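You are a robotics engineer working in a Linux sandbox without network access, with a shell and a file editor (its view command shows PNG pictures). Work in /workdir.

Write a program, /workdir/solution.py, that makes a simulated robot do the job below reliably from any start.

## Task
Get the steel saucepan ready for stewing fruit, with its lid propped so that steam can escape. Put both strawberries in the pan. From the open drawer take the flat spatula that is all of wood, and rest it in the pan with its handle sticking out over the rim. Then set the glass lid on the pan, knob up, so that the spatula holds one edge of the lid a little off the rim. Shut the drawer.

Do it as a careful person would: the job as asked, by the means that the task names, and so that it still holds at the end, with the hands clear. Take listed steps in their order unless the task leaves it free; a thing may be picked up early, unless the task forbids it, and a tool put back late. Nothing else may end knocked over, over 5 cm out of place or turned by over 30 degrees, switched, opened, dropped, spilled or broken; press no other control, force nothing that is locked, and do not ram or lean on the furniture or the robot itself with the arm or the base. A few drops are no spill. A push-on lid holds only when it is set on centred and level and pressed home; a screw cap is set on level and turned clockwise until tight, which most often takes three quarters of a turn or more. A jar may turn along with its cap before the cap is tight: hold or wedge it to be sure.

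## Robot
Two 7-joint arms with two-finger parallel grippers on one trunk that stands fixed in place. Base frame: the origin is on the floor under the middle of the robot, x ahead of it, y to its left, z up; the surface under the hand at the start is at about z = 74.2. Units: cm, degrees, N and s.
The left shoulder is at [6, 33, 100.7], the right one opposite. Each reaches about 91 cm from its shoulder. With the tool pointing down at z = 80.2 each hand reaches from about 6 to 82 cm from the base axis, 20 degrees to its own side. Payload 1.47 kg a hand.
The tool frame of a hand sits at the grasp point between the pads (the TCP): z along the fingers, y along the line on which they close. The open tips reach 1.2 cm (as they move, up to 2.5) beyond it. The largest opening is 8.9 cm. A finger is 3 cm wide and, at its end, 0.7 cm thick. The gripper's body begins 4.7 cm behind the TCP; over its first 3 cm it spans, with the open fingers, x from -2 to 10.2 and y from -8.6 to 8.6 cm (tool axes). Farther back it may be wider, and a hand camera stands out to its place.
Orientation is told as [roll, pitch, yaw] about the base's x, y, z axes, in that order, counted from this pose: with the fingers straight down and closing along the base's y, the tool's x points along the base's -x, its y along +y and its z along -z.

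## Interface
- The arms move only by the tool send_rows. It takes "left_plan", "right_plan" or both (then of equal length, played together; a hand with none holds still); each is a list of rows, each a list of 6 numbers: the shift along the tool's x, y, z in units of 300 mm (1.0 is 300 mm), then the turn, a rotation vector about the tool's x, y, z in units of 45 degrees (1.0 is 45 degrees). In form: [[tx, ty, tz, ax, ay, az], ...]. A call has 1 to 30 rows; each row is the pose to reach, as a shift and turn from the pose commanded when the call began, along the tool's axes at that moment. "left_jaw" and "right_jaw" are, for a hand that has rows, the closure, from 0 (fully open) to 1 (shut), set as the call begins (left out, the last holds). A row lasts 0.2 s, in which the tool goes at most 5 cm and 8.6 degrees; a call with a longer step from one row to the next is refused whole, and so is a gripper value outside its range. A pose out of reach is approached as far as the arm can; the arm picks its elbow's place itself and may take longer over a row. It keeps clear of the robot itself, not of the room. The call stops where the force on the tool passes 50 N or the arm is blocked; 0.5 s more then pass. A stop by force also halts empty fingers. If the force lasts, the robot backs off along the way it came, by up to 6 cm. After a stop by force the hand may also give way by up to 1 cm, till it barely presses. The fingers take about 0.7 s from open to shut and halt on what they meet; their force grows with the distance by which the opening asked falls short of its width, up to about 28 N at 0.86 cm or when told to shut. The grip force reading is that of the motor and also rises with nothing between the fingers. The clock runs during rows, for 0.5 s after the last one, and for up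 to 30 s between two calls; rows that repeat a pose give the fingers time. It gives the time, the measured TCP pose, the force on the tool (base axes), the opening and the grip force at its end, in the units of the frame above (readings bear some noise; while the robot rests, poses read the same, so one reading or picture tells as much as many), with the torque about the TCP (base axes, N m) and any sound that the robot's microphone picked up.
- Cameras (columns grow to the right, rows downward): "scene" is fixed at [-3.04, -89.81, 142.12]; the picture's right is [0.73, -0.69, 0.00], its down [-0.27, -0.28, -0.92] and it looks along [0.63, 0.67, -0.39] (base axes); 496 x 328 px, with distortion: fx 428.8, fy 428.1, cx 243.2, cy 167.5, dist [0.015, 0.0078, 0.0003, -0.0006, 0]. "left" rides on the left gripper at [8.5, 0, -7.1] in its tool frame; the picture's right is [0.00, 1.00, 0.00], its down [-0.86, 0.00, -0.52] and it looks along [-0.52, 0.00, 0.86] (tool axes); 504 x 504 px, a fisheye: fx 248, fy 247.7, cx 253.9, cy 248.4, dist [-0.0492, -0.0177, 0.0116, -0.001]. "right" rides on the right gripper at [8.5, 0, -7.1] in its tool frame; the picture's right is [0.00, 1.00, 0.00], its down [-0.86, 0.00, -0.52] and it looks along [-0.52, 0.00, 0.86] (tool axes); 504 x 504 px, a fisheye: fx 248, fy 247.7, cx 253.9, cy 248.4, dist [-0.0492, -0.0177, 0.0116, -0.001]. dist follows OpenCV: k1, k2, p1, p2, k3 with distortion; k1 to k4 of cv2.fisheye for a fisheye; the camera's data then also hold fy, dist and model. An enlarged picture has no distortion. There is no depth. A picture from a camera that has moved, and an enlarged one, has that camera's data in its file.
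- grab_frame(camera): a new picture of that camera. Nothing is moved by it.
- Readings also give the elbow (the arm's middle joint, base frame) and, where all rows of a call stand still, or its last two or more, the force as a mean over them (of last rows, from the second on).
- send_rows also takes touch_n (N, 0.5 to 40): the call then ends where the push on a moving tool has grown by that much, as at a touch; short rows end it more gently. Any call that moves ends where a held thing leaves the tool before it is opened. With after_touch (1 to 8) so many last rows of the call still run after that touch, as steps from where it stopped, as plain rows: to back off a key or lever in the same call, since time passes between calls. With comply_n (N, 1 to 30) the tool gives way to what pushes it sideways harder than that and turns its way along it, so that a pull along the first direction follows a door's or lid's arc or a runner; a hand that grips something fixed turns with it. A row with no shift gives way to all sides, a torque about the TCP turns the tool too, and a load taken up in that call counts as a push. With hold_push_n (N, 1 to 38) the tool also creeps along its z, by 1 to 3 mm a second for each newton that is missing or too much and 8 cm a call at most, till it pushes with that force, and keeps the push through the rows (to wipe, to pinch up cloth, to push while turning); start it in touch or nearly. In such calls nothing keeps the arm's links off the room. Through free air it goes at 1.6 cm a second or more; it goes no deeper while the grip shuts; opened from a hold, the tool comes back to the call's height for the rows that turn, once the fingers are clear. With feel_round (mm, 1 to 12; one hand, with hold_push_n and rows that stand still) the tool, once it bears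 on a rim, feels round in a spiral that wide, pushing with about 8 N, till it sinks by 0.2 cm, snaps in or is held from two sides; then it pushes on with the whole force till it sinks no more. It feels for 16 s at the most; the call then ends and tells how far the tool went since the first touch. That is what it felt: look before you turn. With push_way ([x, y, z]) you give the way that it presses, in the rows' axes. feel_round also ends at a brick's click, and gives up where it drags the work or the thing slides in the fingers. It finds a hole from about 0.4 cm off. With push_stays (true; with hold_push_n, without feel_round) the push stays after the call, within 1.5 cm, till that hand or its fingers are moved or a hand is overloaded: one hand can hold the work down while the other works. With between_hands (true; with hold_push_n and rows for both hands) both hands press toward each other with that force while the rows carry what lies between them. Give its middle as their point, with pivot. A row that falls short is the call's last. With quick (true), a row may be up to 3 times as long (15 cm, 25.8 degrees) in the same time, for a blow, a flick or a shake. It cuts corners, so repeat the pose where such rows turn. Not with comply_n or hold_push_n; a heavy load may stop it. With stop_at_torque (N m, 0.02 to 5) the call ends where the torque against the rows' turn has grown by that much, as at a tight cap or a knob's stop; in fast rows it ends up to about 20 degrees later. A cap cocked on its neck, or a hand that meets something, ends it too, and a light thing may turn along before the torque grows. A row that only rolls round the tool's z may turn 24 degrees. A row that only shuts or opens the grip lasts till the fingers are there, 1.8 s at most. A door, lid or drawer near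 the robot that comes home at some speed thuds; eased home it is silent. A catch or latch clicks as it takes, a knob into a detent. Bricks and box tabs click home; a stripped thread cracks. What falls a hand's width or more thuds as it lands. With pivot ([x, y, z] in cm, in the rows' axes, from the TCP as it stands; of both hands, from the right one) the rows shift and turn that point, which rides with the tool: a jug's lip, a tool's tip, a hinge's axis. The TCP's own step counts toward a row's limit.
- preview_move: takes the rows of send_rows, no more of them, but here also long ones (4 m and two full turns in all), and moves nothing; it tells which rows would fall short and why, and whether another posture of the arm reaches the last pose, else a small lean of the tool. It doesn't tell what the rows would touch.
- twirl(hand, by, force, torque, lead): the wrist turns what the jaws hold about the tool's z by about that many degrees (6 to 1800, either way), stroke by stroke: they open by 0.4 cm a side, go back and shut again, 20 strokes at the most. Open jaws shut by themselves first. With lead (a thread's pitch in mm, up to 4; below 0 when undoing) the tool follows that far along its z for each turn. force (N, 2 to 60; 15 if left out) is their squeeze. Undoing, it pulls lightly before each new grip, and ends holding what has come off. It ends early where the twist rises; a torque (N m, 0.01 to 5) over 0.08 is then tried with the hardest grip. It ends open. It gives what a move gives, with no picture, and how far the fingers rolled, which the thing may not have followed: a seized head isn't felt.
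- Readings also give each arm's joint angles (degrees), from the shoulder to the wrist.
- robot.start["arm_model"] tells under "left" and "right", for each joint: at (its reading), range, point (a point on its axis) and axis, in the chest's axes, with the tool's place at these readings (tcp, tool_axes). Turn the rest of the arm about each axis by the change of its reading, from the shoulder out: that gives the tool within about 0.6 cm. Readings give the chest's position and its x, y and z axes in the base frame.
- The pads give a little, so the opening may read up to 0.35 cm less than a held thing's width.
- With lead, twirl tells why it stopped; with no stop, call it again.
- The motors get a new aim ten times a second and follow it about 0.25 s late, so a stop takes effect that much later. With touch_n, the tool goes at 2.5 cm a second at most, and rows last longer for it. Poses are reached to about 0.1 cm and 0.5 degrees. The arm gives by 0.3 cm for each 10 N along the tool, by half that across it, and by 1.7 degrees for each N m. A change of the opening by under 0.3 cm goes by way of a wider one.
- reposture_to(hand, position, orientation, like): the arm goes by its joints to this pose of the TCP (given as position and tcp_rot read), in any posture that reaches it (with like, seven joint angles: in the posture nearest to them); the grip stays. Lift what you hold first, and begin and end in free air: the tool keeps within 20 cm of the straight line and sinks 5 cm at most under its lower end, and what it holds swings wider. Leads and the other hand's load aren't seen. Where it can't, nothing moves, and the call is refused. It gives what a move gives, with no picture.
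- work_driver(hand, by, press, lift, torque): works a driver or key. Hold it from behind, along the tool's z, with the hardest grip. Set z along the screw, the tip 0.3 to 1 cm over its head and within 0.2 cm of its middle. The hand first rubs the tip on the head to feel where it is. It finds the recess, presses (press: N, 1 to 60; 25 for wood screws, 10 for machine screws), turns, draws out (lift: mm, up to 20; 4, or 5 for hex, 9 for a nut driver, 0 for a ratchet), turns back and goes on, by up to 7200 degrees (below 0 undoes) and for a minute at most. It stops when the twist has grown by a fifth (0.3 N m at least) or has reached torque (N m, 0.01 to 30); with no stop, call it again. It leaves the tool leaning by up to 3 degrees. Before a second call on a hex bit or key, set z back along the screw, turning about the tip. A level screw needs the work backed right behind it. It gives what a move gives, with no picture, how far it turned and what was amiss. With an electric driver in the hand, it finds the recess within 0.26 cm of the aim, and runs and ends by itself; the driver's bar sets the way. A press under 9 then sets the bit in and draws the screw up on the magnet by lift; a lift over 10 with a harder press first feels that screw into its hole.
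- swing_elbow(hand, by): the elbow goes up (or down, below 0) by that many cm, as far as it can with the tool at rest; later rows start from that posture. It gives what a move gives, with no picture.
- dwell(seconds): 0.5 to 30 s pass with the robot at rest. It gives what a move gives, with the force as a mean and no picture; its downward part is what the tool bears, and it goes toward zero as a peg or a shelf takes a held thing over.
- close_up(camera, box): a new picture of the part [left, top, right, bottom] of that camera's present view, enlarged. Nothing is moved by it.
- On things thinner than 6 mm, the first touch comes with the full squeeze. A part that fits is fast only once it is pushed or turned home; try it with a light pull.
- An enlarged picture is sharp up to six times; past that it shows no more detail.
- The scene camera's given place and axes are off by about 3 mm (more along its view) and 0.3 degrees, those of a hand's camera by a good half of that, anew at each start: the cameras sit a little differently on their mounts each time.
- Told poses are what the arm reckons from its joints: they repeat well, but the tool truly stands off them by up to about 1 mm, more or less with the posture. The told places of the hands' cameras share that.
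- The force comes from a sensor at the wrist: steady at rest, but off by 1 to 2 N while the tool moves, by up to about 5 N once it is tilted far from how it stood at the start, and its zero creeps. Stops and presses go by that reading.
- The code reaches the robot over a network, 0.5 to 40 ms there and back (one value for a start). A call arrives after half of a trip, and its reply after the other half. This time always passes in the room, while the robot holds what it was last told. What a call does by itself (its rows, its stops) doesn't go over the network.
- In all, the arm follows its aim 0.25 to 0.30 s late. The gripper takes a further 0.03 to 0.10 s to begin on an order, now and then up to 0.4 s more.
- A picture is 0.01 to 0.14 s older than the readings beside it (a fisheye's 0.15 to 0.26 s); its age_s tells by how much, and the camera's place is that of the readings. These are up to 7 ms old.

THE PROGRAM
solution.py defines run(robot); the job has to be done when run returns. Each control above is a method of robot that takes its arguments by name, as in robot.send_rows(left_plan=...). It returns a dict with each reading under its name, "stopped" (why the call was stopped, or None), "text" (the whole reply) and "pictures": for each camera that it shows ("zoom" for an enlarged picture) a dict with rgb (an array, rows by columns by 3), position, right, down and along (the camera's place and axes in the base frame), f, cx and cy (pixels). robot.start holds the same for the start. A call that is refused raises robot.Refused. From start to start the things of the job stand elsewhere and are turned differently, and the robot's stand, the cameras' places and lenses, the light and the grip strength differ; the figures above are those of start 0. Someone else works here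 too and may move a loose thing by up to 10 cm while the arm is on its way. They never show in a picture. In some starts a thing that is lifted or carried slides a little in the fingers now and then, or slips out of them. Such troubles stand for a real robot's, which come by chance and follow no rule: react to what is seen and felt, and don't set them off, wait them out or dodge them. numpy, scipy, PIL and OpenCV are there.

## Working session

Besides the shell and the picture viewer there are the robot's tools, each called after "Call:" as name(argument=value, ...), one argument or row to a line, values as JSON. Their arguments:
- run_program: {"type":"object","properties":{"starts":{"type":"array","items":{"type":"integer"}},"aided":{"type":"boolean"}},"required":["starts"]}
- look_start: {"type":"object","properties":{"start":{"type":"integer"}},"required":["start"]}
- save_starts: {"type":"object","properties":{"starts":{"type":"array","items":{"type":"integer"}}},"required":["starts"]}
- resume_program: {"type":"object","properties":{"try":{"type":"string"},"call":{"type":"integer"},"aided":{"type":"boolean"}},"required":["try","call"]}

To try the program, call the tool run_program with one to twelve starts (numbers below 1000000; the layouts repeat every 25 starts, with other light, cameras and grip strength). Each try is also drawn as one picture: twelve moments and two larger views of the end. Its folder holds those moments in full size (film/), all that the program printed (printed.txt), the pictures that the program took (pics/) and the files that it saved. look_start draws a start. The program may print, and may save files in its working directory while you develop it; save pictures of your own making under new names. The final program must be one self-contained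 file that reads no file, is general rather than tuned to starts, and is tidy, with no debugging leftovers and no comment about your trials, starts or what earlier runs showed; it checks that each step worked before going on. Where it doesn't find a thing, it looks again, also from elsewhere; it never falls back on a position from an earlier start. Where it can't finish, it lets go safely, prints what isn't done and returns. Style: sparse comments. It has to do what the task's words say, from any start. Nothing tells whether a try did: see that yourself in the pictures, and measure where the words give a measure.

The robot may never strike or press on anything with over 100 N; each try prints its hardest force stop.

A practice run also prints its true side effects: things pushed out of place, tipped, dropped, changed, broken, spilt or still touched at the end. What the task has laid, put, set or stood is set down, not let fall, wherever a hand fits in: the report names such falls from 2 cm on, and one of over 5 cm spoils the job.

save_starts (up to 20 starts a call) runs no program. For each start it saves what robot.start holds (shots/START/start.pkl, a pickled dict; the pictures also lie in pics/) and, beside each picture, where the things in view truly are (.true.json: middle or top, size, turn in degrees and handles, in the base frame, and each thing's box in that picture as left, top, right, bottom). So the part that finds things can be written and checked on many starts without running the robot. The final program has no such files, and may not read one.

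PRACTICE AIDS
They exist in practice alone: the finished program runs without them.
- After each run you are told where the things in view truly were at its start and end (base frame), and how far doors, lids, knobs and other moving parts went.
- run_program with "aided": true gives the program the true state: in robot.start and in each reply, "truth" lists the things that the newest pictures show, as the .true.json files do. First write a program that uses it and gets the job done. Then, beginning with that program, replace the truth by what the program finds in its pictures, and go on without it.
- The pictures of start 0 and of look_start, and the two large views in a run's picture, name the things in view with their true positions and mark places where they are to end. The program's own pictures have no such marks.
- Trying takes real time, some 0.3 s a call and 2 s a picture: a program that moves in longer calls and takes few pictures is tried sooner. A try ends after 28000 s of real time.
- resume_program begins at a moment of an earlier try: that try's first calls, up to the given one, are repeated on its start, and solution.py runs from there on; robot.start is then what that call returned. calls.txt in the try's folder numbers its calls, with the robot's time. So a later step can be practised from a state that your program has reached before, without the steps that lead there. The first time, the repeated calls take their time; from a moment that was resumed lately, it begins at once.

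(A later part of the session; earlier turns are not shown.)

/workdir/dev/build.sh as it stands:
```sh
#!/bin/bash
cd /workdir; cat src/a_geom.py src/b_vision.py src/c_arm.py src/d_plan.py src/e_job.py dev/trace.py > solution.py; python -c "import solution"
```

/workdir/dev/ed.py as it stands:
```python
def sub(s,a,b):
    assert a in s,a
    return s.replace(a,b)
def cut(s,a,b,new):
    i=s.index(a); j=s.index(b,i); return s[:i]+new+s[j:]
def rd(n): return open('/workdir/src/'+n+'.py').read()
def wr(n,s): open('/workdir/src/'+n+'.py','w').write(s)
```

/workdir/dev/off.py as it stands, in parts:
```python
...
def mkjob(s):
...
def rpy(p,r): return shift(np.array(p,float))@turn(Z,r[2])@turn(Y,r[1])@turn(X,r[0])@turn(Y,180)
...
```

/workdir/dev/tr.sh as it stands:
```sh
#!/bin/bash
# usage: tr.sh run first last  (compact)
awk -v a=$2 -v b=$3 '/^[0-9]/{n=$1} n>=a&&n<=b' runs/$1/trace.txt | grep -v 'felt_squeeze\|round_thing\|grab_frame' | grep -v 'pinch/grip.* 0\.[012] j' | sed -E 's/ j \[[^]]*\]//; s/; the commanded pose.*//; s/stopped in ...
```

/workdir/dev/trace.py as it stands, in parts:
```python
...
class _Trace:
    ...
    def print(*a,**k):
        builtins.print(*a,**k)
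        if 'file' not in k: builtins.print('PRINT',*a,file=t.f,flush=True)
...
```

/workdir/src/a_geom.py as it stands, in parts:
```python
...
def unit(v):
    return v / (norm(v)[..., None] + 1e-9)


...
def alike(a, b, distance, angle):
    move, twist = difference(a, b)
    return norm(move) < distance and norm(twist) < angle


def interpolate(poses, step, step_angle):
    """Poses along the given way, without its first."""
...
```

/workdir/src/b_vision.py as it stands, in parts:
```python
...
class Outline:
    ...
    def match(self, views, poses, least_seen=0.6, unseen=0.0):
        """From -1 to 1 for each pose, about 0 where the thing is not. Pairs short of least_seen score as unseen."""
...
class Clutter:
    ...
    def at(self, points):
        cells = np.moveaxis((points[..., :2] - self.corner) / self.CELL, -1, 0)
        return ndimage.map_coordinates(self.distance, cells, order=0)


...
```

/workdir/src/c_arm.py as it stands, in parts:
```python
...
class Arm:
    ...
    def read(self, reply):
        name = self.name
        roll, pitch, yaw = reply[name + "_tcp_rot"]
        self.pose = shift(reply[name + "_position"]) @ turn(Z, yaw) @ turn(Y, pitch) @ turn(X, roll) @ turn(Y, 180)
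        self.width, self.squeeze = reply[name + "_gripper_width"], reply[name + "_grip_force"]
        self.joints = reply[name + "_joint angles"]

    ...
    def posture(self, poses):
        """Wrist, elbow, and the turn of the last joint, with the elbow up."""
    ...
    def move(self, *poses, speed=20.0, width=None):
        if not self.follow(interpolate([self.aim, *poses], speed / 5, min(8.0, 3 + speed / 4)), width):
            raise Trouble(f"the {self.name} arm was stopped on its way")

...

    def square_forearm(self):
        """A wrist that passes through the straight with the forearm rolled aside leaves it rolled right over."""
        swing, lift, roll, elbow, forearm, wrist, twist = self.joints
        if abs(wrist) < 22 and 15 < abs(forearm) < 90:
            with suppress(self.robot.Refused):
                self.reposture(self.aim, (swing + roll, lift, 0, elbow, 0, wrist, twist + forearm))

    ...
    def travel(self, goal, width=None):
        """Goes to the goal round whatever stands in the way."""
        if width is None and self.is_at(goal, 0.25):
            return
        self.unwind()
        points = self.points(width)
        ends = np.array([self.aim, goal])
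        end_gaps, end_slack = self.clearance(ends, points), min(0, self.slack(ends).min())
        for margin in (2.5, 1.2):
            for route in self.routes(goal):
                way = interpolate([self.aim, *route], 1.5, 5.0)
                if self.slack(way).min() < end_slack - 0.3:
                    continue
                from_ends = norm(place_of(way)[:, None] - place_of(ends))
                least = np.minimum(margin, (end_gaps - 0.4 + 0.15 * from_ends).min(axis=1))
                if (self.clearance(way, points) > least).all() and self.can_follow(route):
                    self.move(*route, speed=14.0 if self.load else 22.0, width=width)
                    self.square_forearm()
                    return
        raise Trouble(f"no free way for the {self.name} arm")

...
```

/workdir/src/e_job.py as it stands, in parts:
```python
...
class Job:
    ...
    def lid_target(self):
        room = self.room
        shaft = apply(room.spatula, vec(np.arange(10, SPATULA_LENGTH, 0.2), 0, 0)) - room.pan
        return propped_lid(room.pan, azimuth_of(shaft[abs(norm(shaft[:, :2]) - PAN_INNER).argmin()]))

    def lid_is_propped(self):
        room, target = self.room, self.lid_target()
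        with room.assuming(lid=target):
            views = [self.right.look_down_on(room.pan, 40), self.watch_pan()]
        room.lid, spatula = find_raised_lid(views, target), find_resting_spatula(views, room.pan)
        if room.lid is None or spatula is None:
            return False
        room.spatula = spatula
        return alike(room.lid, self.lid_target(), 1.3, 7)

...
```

```bash
cd /workdir; cat > dev/at.sh <<'E'
#!/bin/bash
# usage: at.sh run k before after [width] : trace round the k-th PRINT
n=$(grep -n "PRINT" runs/$1/trace.txt | sed -n "$2p" | cut -d: -f1); c=$(head -$n runs/$1/trace.txt | grep -o '^[0-9]*' | tail -1)
dev/tr.sh $1 $((c-$3)) $((c+$4)) ${5:-140}
E
chmod +x dev/at.sh; grep -h "spatula_grip" runs/053*/trace.txt | cut -c22-80 | paste - - ; grep -B3 -m2 "PRINT" runs/053_start165/trace.txt | cut -c1-260; echo; grep -h "raised_lid\|PRINT\|lid_grip\|let_go/grip r\|SEE resting\|SEE pan \|TRUE saucepan" runs/053_start136/trace.txt | tail -52 | grep -v "let_go" | sed 's/^ *//' | cut -c1-80 | head -24
```

```text
[20.0, -0.0, 1.7] az-180 el55 tilt55 | 0.45 0.60	[24.9, -0.0, 2.4] az-180 el60 tilt60 | 0.09 0.63
[24.9, -0.0, 2.4] az-180 el60 tilt60 | 0.58 0.63	[21.7, -0.0, 2.4] az-180 el45 tilt45 | 0.56 0.60
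[25.7, -0.0, 2.5] az180 el60 tilt60 | 0.08 0.63	[25.7, -0.0, 2.5] az180 el60 tilt60 | 0.61 0.62
[24.7, 0.0, 1.7] az180 el50 tilt50 | 0.57 0.60	[21.1, 0.0, 2.4] az180 el30 tilt30 | 0.52 0.57
[22.6, 0.0, 2.4] az179 el61 tilt61 | 0.30 0.62	[22.2, 0.0, 2.1] az180 el60 tilt60 | 0.57 0.62
216 prop_lid/take_lid/lid_stays/look grab_frame right
    SEE flat_lid [68.5, -22.3, 91.0] az0 el0 tilt0 | 0.52 0.48
217 t288 prop_lid/take_lid/feel r [62.57, -23.31, 101.25] [0.2, 65.0, -169.3] F [2.1, 0.1, -0.7] w 6.47 0.0 j [-8, 0, 18, 122, 175, 6, -176] right hand out of reach, approached as far as the arm can: row 2 (row 2: joint 5, 7 at its end (1 is at the shoulder); 
PRINT prop_lid: the right arm did not reach its goal
--
221 prop_lid/take_lid/lid_stays/look grab_frame right
    SEE flat_lid [68.5, -22.3, 91.0] az0 el0 tilt0 | 0.54 0.48
222 t291 prop_lid/take_lid/feel r [62.74, -23.49, 101.15] [0.2, 65.0, -169.3] F [2.0, -0.3, -0.1] w 6.47 0.1 j [-8, 0, 18, 122, 175, 6, -175] right hand out of reach, approached as far as the arm can: row 2 (row 2: joint 5, 7 at its end (1 is at the shoulder);
PRINT prop_lid: the right arm did not reach its goal

SEE pan [73.0, 6.9, 91.0] | 0.36 0.29
SEE resting_spatula [69.2, 3.1, 99.2] az-129 el30 tilt30 | 0.60
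TRUE saucepan lid18.0 [56.9, -45.2, 96.7] 116.0 0
TRUE saucepan lid18.0 [72.7, 6.6, 108.3] 160.0 6
SEE lid_grip [-0.7, 0.2, 6.0] az-13 el45 tilt45 | 0.17 0.20
TRUE saucepan lid18.0 [73.0, 6.9, 103.4] 160.0 6
SEE raised_lid [72.6, 7.0, 100.8] az-1 el-11 tilt12 | 0.21 0.30
SEE resting_spatula [69.0, 3.0, 99.3] az-131 el30 tilt30 | 0.47
PRINT prop_lid: the lid does not lie as it should
SEE raised_lid [72.6, 7.0, 100.4] az-0 el-9 tilt9 | 0.26 0.29
SEE raised_lid [72.6, 6.8, 100.3] az-0 el-8 tilt9 | 0.25 0.28
TRUE saucepan lid18.0 [73.0, 7.1, 106.0] 161.0 5
TRUE saucepan lid18.0 [72.8, 6.8, 108.2] 161.0 4
SEE lid_grip [-0.7, -0.4, 6.0] az31 el50 tilt50 | 0.18 0.20
TRUE saucepan lid18.0 [73.1, 7.0, 103.4] 161.0 5
SEE raised_lid [72.7, 7.0, 100.8] az-0 el-11 tilt11 | 0.21 0.29
SEE resting_spatula [68.9, 3.0, 99.4] az-130 el29 tilt29 | 0.46
PRINT prop_lid: the lid does not lie as it should
SEE raised_lid [72.8, 7.0, 100.3] az-0 el-9 tilt9 | 0.26 0.29
SEE raised_lid [72.8, 6.9, 100.3] az-0 el-8 tilt8 | 0.24 0.26
TRUE saucepan17.8 [64.9, 4.2, 95.9] -162.0 0
TRUE saucepan lid18.0 [73.1, 7.2, 106.1] 161.0 6
TRUE saucepan lid18.0 [72.9, 6.8, 107.9] 161.0 4
TRUE saucepan lid18.0 [72.9, 6.9, 108.2] 161.0 3
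```

```bash
cd /workdir; python - <<'E'
import re,glob,numpy as np
for d in sorted(glob.glob('runs/0[45]*')):
    try: L=open(d+'/trace.txt').read().split('\n')
    except: continue
    last={}
    for l in L:
        m=re.match(r'(\d+) t\d+ (\S+) ([lr]) \[.*?\] \[(.*?)\].* j \[(.*?)\]',l)
        if not m: continue
        j=[int(x) for x in m[5].split(',')]; o=last.get(m[3],[0]*7)
        if abs(j[4])>90 and abs(o[4])<=90 and 'unwind' not in m[2]: print(d[5:],m[1],m[2][-38:],m[3],'lean',m[4].split(',')[1],o[2:],'>',j[2:])
        last[m[3]]=j
E
awk '/^def find_raised_lid/,/^def find_stray_lid/' src/b_vision.py | head -14
```

```text
042_start47 220 shut_drawer/feel r lean  54.9 [-1, 160, -71, 26, 110] > [0, 144, -102, 41, 143]
042_start64 197 shut_drawer/feel r lean  55.2 [43, 148, -75, 16, 105] > [39, 131, -113, 45, 135]
045_start12 31 slide_spatula/feel r lean  0.2 [26, 132, -89, 15, 10] > [25, 130, -93, 16, 13]
052_start140 252 shut_drawer/feel r lean  54.6 [147, 154, -78, 28, 109] > [145, 137, -104, 32, 142]
052_start164 216 shut_drawer/feel r lean  54.9 [47, 149, -72, 15, 102] > [43, 132, -112, 46, 134]
052_start165 375 prop_lid/take_lid/travel/move r lean  64.6 [-2, 63, 23, 51, -17] > [-36, 121, 175, 5, -176]
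052_start173 287 shut_drawer/feel r lean  55.2 [58, 140, -82, 22, 104] > [46, 123, -116, 48, 128]
052_start190 392 shut_drawer/feel r lean  35.6 [-106, 155, 80, 88, -17] > [-90, 153, 94, 61, -3]
052_start215 182 ula/take_spatula/close_on_spatula/feel r lean  24.8 [27, 159, -29, 5, 45] > [37, 147, -91, 9, 96]
052_start215 313 shut_drawer/feel r lean  54.8 [138, 154, -80, 30, 110] > [136, 136, -104, 29, 144]
053_start134 264 e_spatula/close_on_spatula/travel/move r lean  55.4 [-69, 104, -50, 64, 31] > [-81, 133, -112, 20, 84]
053_start134 327 shut_drawer/feel r lean  54.8 [45, 141, -80, 19, 103] > [41, 124, -115, 44, 130]
053_start148 338 shut_drawer/feel r lean  55.1 [-5, 141, -77, 16, 102] > [-8, 121, -111, 28, 139]
053_start165 214 prop_lid/take_lid/travel/move r lean  65.0 [10, 64, 14, 49, -13] > [18, 122, 175, 6, -175]
053_start165 280 shut_drawer/feel r lean  55.0 [146, 154, -80, 28, 111] > [144, 137, -105, 32, 145]
053_start190 234 prop_lid/take_lid/travel/move r lean  65.1 [6, 65, 17, 49, -14] > [-36, 122, 175, 6, -176]
def find_raised_lid(views, expected):
    """Pose of the lid, in whatever tilt, near where it is expected, or None. It takes two views."""
    knob, pose = shift(KNOB_HEIGHT * Z), expected

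    def changed(x, y, z, roll, pitch):
        return pose @ knob @ shift(vec(x, y, z)) @ turn(X, roll) @ turn(Y, pitch) @ inverse(knob)

    for reach, spread in ((0.5, (0.7, 0.7, 0.5, 4, 4)), (0.25, (0.25, 0.25, 0.25, 2, 2))):
        pose, score = lid_outline(reach, 60).refine(views, changed, spread, 1.3)
    _, knob_score = Outline(knob_step(0.3, 32)).best(views, pose[None], 1.3)
    DBG.extend([score, knob_score])
    return pose if min(score, knob_score) > 0.19 else None
```

```bash
cd /workdir; python - <<'E'
exec(open('/workdir/dev/ed.py').read())
s=rd('c_arm')
s=sub(s,'''                    self.move(*route, speed=14.0 if self.load else 22.0, width=width)
                    self.square_forearm()
                    return
''','''                    for leg in self.legs(route):
                        self.move(*leg, speed=14.0 if self.load else 22.0, width=width)
                        self.square_forearm()
                    return
''')
s=sub(s,'''    def square_forearm(self):''','''    def legs(self, route):
        """The route, cut in two just before the wrist passes through the straight."""
        way = interpolate([self.aim, *route], 2.5, 5.0)
        wrist, elbow, _ = self.posture(way)
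        bend = np.degrees(np.arcsin(unit(wrist - elbow)[:, 2]) - np.arcsin(np.clip(way[:, 2, 2], -1, 1)))
        if bend[0] < 17 or bend[-1] > 4:
            return [route]
        return np.split(way, [np.flatnonzero(bend > 12)[-1] + 1])

    def square_forearm(self):''')
wr('c_arm',s)
s=rd('e_job')
s=sub(s,'alike(room.lid, self.lid_target(), 1.3, 7)','alike(room.lid, self.lid_target(), 1.3, 11)')
wr('e_job',s)
E
sed -n 125,134p src/a_geom.py; cat > dev/bend.py <<'E'
exec(open('/workdir/dev/off.py').read())
import re
arm=mkjob(0).right; D=[]
for d in glob.glob('/workdir/runs/05[23]*'):
    for l in open(d+'/trace.txt'):
        m=re.match(r'(\d+) t\d+ (\S+) r (\[.*?\]) (\[.*?\]).* j (\[.*?\])',l)
        if m:
            j=eval(m[5]); p=rpy(eval(m[3]),eval(m[4])); w,e,_=arm.posture(p)
            if abs(j[4])<15 and j[5]<30: D.append((j[5],np.degrees(np.arcsin(unit(w-e)[2])-np.arcsin(p[2,2]))))
D=np.array(D); print(len(D),D[:,0].min(),np.percentile(D[:,0]-D[:,1],[0,10,50,90,100]))
E
python dev/bend.py; dev/build.sh
```

```text
def interpolate(poses, step, step_angle):
    """Poses along the given way, without its first."""
    way = []
    for a, b in zip(poses, poses[1:]):
        move, twist = difference(a, b)
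        count = int(max(1, np.ceil(norm(move) / step), np.ceil(norm(twist) / step_angle)))
        part = np.arange(1, count + 1) / count
        way.extend(a @ shift(part[:, None] * move) @ turn(twist, part))
    return np.array(way)

359 -31.0 [nan nan nan nan nan]/workdir/dev/bend.py:9: RuntimeWarning: invalid value encountered in arcsin
  if abs(j[4])<15 and j[5]<30: D.append((j[5],np.degrees(np.arcsin(unit(w-e)[2])-np.arcsin(p[2,2]))))
```

```bash
cd /workdir; sed -i 's/np.percentile/np.nanpercentile/' dev/bend.py; python dev/bend.py 2>/dev/null
```

```text
359 -31.0 [-13.66 -13.21 -12.71 -12.17  16.66]
```

Call:
run_program(
  starts=[165,190,240,265,136],
  aided=true,
)

```text
start 165: the program ran to its end; ended at 350 s after 260 calls; force stops 0; side effects: none; picture: runs/054_start165/film.png
truly, at the start (base frame, cm): strawberry middle [64.4, 59.8, 92.6], turned -118.0 degrees; saucepan middle [67.7, 21.1, 95.9], turned -79.0 degrees; strawberry middle [78.3, 47.3, 92.3], turned -152.0 degrees; wooden spatula middle [44.8, -21.3, 74.8], turned -174.0 degrees; centre top drawer middle [45.7, 9.3, 76.5], slid to 30.0 (shut 0.0, open 46.0); saucepan lid middle [68.5, -22.3, 93.9], turned -154.0 degrees
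truly, at the end (base frame, cm): strawberry middle [65.3, 29.7, 92.6], turned 173.0 degrees; saucepan middle [67.7, 21.1, 95.9], turned -79.0 degrees; strawberry middle [68.9, 27.8, 92.8], turned 155.0 degrees; wooden spatula middle [62.7, 25.5, 99.0], turned 50.0 degrees; centre top drawer middle [75.7, 9.3, 76.5], slid to -0.0 (shut 0.0, open 46.0); saucepan lid middle [66.4, 29.5, 103.4], turned -118.0 degrees
truly, parts that move: centre top drawer slides from 0 (shut) to 460 (open) mm: 300 at the start, -0 to 300 on the way, -0 at the end; kitchen scale tare button slides from 0 (shut) to 2 (open) mm: -0 at the start, -0 to -0 on the way, -0 at the end; left top drawer slides from 0 (shut) to 460 (open) mm: 0 at the start, 0 to 0 on the way, 0 at the end; blender speed dial turns from 0 (shut) to 120 (open) degrees: 0 at the start, 0 to 0 on the way, 0 at the end; portable cooktop heat dial turns from 210 (shut) to 0 (open) degrees: 210 at the start, 210 to 210 on the way, 210 at the end; dial turns from 0 (shut) to 355 (open) degrees: 0 at the start, 0 to 0 on the way, 0 at the end; wide top drawer slides from 0 (shut) to 460 (open) mm: 0 at the start, 0 to 0 on the way, 0 at the end; toaster cancel button slides from 0 (shut) to 2 (open) mm: -0 at the start, -0 to -0 on the way, -0 at the end
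Done.

start 190: the program ran to its end; ended at 359 s after 257 calls; force stops 0; side effects: none; picture: runs/054_start190/film.png
truly, at the start (base frame, cm): strawberry middle [64.4, 59.8, 92.6], turned -118.0 degrees; saucepan middle [67.7, 21.1, 95.9], turned -79.0 degrees; strawberry middle [78.3, 47.3, 92.3], turned -152.0 degrees; wooden spatula middle [44.7, -21.3, 74.8], turned -174.0 degrees; centre top drawer middle [45.7, 9.3, 76.5], slid to 30.0 (shut 0.0, open 46.0); saucepan lid middle [68.5, -22.3, 93.9], turned -154.0 degrees
truly, at the end (base frame, cm): strawberry middle [65.2, 29.7, 92.6], turned 173.0 degrees; saucepan middle [67.7, 21.1, 95.9], turned -79.0 degrees; strawberry middle [68.6, 27.7, 92.8], turned 141.0 degrees; wooden spatula middle [62.9, 25.3, 99.0], turned 50.0 degrees; centre top drawer middle [75.7, 9.3, 76.5], slid to -0.0 (shut 0.0, open 46.0); saucepan lid middle [66.1, 29.3, 103.5], turned -119.0 degrees
truly, parts that move: centre top drawer slides from 0 (shut) to 460 (open) mm: 300 at the start, -0 to 300 on the way, -0 at the end; kitchen scale tare button slides from 0 (shut) to 2 (open) mm: -0 at the start, -0 to -0 on the way, -0 at the end; left top drawer slides from 0 (shut) to 460 (open) mm: 0 at the start, 0 to 0 on the way, 0 at the end; blender speed dial turns from 0 (shut) to 120 (open) degrees: 0 at the start, 0 to 0 on the way, 0 at the end; portable cooktop heat dial turns from 210 (shut) to 0 (open) degrees: 210 at the start, 210 to 210 on the way, 210 at the end; dial turns from 0 (shut) to 355 (open) degrees: 0 at the start, 0 to 0 on the way, 0 at the end; wide top drawer slides from 0 (shut) to 460 (open) mm: 0 at the start, 0 to 0 on the way, 0 at the end; toaster cancel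 button slides from 0 (shut) to 2 (open) mm: -0 at the start, -0 to -0 on the way, -0 at the end
Done.

start 240: the program ran to its end; ended at 350 s after 251 calls; force stops 0; side effects: none; picture: runs/054_start240/film.png
truly, at the start (base frame, cm): strawberry middle [64.4, 59.8, 92.6], turned -118.0 degrees; saucepan middle [67.7, 21.1, 95.9], turned -79.0 degrees; strawberry middle [78.3, 47.3, 92.3], turned -152.0 degrees; wooden spatula middle [44.7, -21.3, 74.8], turned -174.0 degrees; centre top drawer middle [45.7, 9.3, 76.5], slid to 30.0 (shut 0.0, open 46.0); saucepan lid middle [68.5, -22.3, 93.9], turned -154.0 degrees
truly, at the end (base frame, cm): strawberry middle [65.3, 29.8, 92.6], turned 175.0 degrees; saucepan middle [67.7, 21.1, 95.9], turned -79.0 degrees; strawberry middle [68.5, 27.5, 92.8], turned 151.0 degrees; wooden spatula middle [62.6, 25.5, 99.0], turned 50.0 degrees; centre top drawer middle [75.7, 9.3, 76.5], slid to -0.0 (shut 0.0, open 46.0); saucepan lid middle [66.2, 29.6, 103.4], turned -121.0 degrees
truly, parts that move: centre top drawer slides from 0 (shut) to 460 (open) mm: 300 at the start, -0 to 300 on the way, -0 at the end; kitchen scale tare button slides from 0 (shut) to 2 (open) mm: -0 at the start, -0 to -0 on the way, -0 at the end; left top drawer slides from 0 (shut) to 460 (open) mm: 0 at the start, 0 to 0 on the way, 0 at the end; blender speed dial turns from 0 (shut) to 120 (open) degrees: 0 at the start, 0 to 0 on the way, 0 at the end; portable cooktop heat dial turns from 210 (shut) to 0 (open) degrees: 210 at the start, 210 to 210 on the way, 210 at the end; dial turns from 0 (shut) to 355 (open) degrees: 0 at the start, 0 to 0 on the way, 0 at the end; wide top drawer slides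 from 0 (shut) to 460 (open) mm: 0 at the start, 0 to 0 on the way, 0 at the end; toaster browning dial turns from 0 (shut) to 250 (open) degrees: 100 at the start, 100 to 100 on the way, 100 at the end
Done.

start 265: the program ran to its end; ended at 381 s after 289 calls; force stops 0; side effects: saucepan was pushed out of place; picture: runs/054_start265/film.png
truly, at the start (base frame, cm): strawberry middle [64.4, 59.8, 92.6], turned -118.0 degrees; saucepan middle [67.7, 21.1, 95.9], turned -79.0 degrees; strawberry middle [78.3, 47.3, 92.3], turned -152.0 degrees; wooden spatula middle [44.7, -21.3, 74.8], turned -174.0 degrees; centre top drawer middle [45.7, 9.3, 76.5], slid to 30.0 (shut 0.0, open 46.0); saucepan lid middle [68.5, -22.3, 93.9], turned -154.0 degrees
truly, at the end (base frame, cm): strawberry middle [57.9, 39.3, 92.6], turned 165.0 degrees; saucepan middle [62.2, 30.6, 95.9], turned -64.0 degrees; strawberry middle [61.8, 37.4, 92.8], turned 155.0 degrees; wooden spatula middle [55.7, 33.8, 99.1], turned 60.0 degrees; centre top drawer middle [45.7, 9.3, 76.5], slid to 29.99 (shut 0.0, open 46.0); saucepan lid middle [68.5, -22.3, 93.9], turned -154.0 degrees; turner middle [49.0, 40.0, 75.2], turned 0.0 degrees
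truly, parts that move: centre top drawer slides from 0 (shut) to 460 (open) mm: 300 at the start, 299.9 to 300 on the way, 299.9 at the end; kitchen scale tare button slides from 0 (shut) to 2 (open) mm: -0 at the start, -0 to -0 on the way, -0 at the end; left top drawer slides from 0 (shut) to 460 (open) mm: 0 at the start, 0 to 0 on the way, 0 at the end; blender speed dial turns from 0 (shut) to 120 (open) degrees: 0 at the start, 0 to 0 on the way, 0 at the end; portable cooktop heat dial turns from 210 (shut) to 0 (open) degrees: 210 at the start, 210 to 210 on the way, 210 at the end; dial turns from 0 (shut) to 355 (open) degrees: 0 at the start, 0 to 0 on the way, 0 at the end; wide top drawer slides from 0 (shut) to 460 (open) mm: 0 at the start, 0 to 0 on the way, 0 at the end; toaster browning dial turns from 0 (shut) to 250 (open) degrees: 100 at the start, 100 to 100 on the way, 100 at the end
rest_spatula: the pan has been moved
prop_lid: no grip on the lid
prop_lid: no grip on the lid
prop_lid: no grip on the lid
prop_lid: no grip on the lid
prop_lid: no grip on the lid
prop_lid: no grip on the lid
prop_lid: no grip on the lid
prop_lid: no grip on the lid
Not done: lid propped on the spatula; drawer shut

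start 136: the program ran to its end; ended at 325 s after 251 calls; force stops 0; side effects: none; picture: runs/054_start136/film.png
truly, at the start (base frame, cm): strawberry middle [57.3, 36.9, 92.6], turned 61.0 degrees; saucepan middle [64.7, 4.1, 95.9], turned -163.0 degrees; strawberry middle [70.1, 47.6, 92.3], turned 18.0 degrees; wooden spatula middle [44.0, -22.0, 74.8], turned 0.0 degrees; centre top drawer middle [40.7, 4.3, 76.5], slid to 30.0 (shut 0.0, open 46.0); saucepan lid middle [56.9, -45.3, 93.9], turned 116.0 degrees
truly, at the end (base frame, cm): strawberry middle [72.6, 7.1, 92.6], turned -26.0 degrees; saucepan middle [64.8, 4.1, 95.9], turned -163.0 degrees; strawberry middle [76.3, 3.5, 92.8], turned -30.0 degrees; wooden spatula middle [69.1, 2.8, 99.1], turned 50.0 degrees; centre top drawer middle [70.7, 4.3, 76.5], slid to -0.0 (shut 0.0, open 46.0); saucepan lid middle [72.9, 6.9, 103.3], turned 161.0 degrees
truly, parts that move: centre top drawer slides from 0 (shut) to 460 (open) mm: 300 at the start, -0 to 300 on the way, -0 at the end; kitchen scale tare button slides from 0 (shut) to 2 (open) mm: -0 at the start, -0 to -0 on the way, -0 at the end; blender speed dial turns from 0 (shut) to 120 (open) degrees: 0 at the start, 0 to 0 on the way, 0 at the end; portable cooktop heat dial turns from 210 (shut) to 0 (open) degrees: 210 at the start, 210 to 210 on the way, 210 at the end; dial turns from 0 (shut) to 355 (open) degrees: 0 at the start, 0 to 0 on the way, 0 at the end; toaster cancel button slides from 0 (shut) to 2 (open) mm: -0 at the start, -0 to -0 on the way, -0 at the end; toaster browning dial turns from 0 (shut) to 250 (open) degrees: 100 at the start, 100 to 100 on the way, 100 at the end
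Done.
```

```bash
cd /workdir; ls; ls dev src; wc -l src/*; dev/at.sh 054_start265 1 14 2
```

```text
dev
pics
runs
shots
solution.py
src
start0
v
dev:
again.py
at.sh
b_vision_v2.py
base0.py
bend.py
berrytest.py
build.sh
c9.py
c_arm_before_tweak.py
chain.py
clut.pkl
clut.py
common.py
d_plan_v2.py
ed.py
ends.py
ev.py
fake.py
final.sh
final_candidate.py
final_v2.py
flip.py
flip2.py
flip3.py
flip4.py
flip5.py
flip6.py
flip7.py
g1.py
gview.py
job_aided.py
lidoff.py
m.py
mkclut.py
moved.py
off.py
panerr.py
pin.py
pin2.py
pr.sh
r115.py
stub.py
stuck.py
t1.py
t2.py
t3.py
t4.py
t5.py
tr.sh
trace.py

src:
a_geom.py
b_vision.py
c_arm.py
d_plan.py
e_job.py
  296 src/a_geom.py
  444 src/b_vision.py
  294 src/c_arm.py
  249 src/d_plan.py
  479 src/e_job.py
 1762 total
  SEE spatula_again [64.1,-51.8,91.6] az100 el0 tilt0 | 0.64 0.52
202 t274 close_on_spatula/feel r [62.4,-42.3,94.5] 0,60,100 w 2.59 0.0
203 t276 close_on_spatula/feel r [62.4,-43.0,93.5] 0,60,100 w 2.59 0.4 STOP7 touch
204 t277 close_on_spatula/move r [62.4,-43.0,93.6] 0,60,100 w 2.59 0.2
  SEE spatula_again [64.1,-51.8,91.6] az100 el0 tilt0 | 0.61 0.48
207 t279 close_on_spatula/grip r [62.4,-43.0,93.6] 0,60,100 w 1.24 20.6
208 t280 lift_spatula/move r [62.3,-41.8,97.5] 0,60,100 w 1.24 21.1
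  TRUE spat [63.9,-50.8,94.0] -80.0 16
210 t287 rest_spatula/T r [57.2,14.2,108.1] 0,52,-120 w 1.24 20.9
  TRUE sb3.4 [58.2,38.9,92.6] 165.0 53
  TRUE saucepan17.8 [62.3,30.2,95.9] -65.0 0
  TRUE sb3.2 [62.1,37.0,92.8] 154.0 21
  TRUE spat [61.7,21.3,102.8] 58.0 26
  TRUE sb3.4 [58.2,39.0,92.6] 163.0 54
  SEE ooks_the_same 0.0 | 0.13
PRINT rest_spatula: the pan has been moved
215 t291 withdraw/move r [57.2,14.3,114.0] 0,52,-120 w 1.2 20.9
  TRUE sb3.4 [57.9,39.3,92.6] 165.0 54
  TRUE saucepan17.8 [62.2,30.6,95.9] -64.0 0
  TRUE sb3.2 [61.8,37.4,92.8] 155.0 21
  TRUE spat [61.3,21.3,108.0] 59.0 30
```

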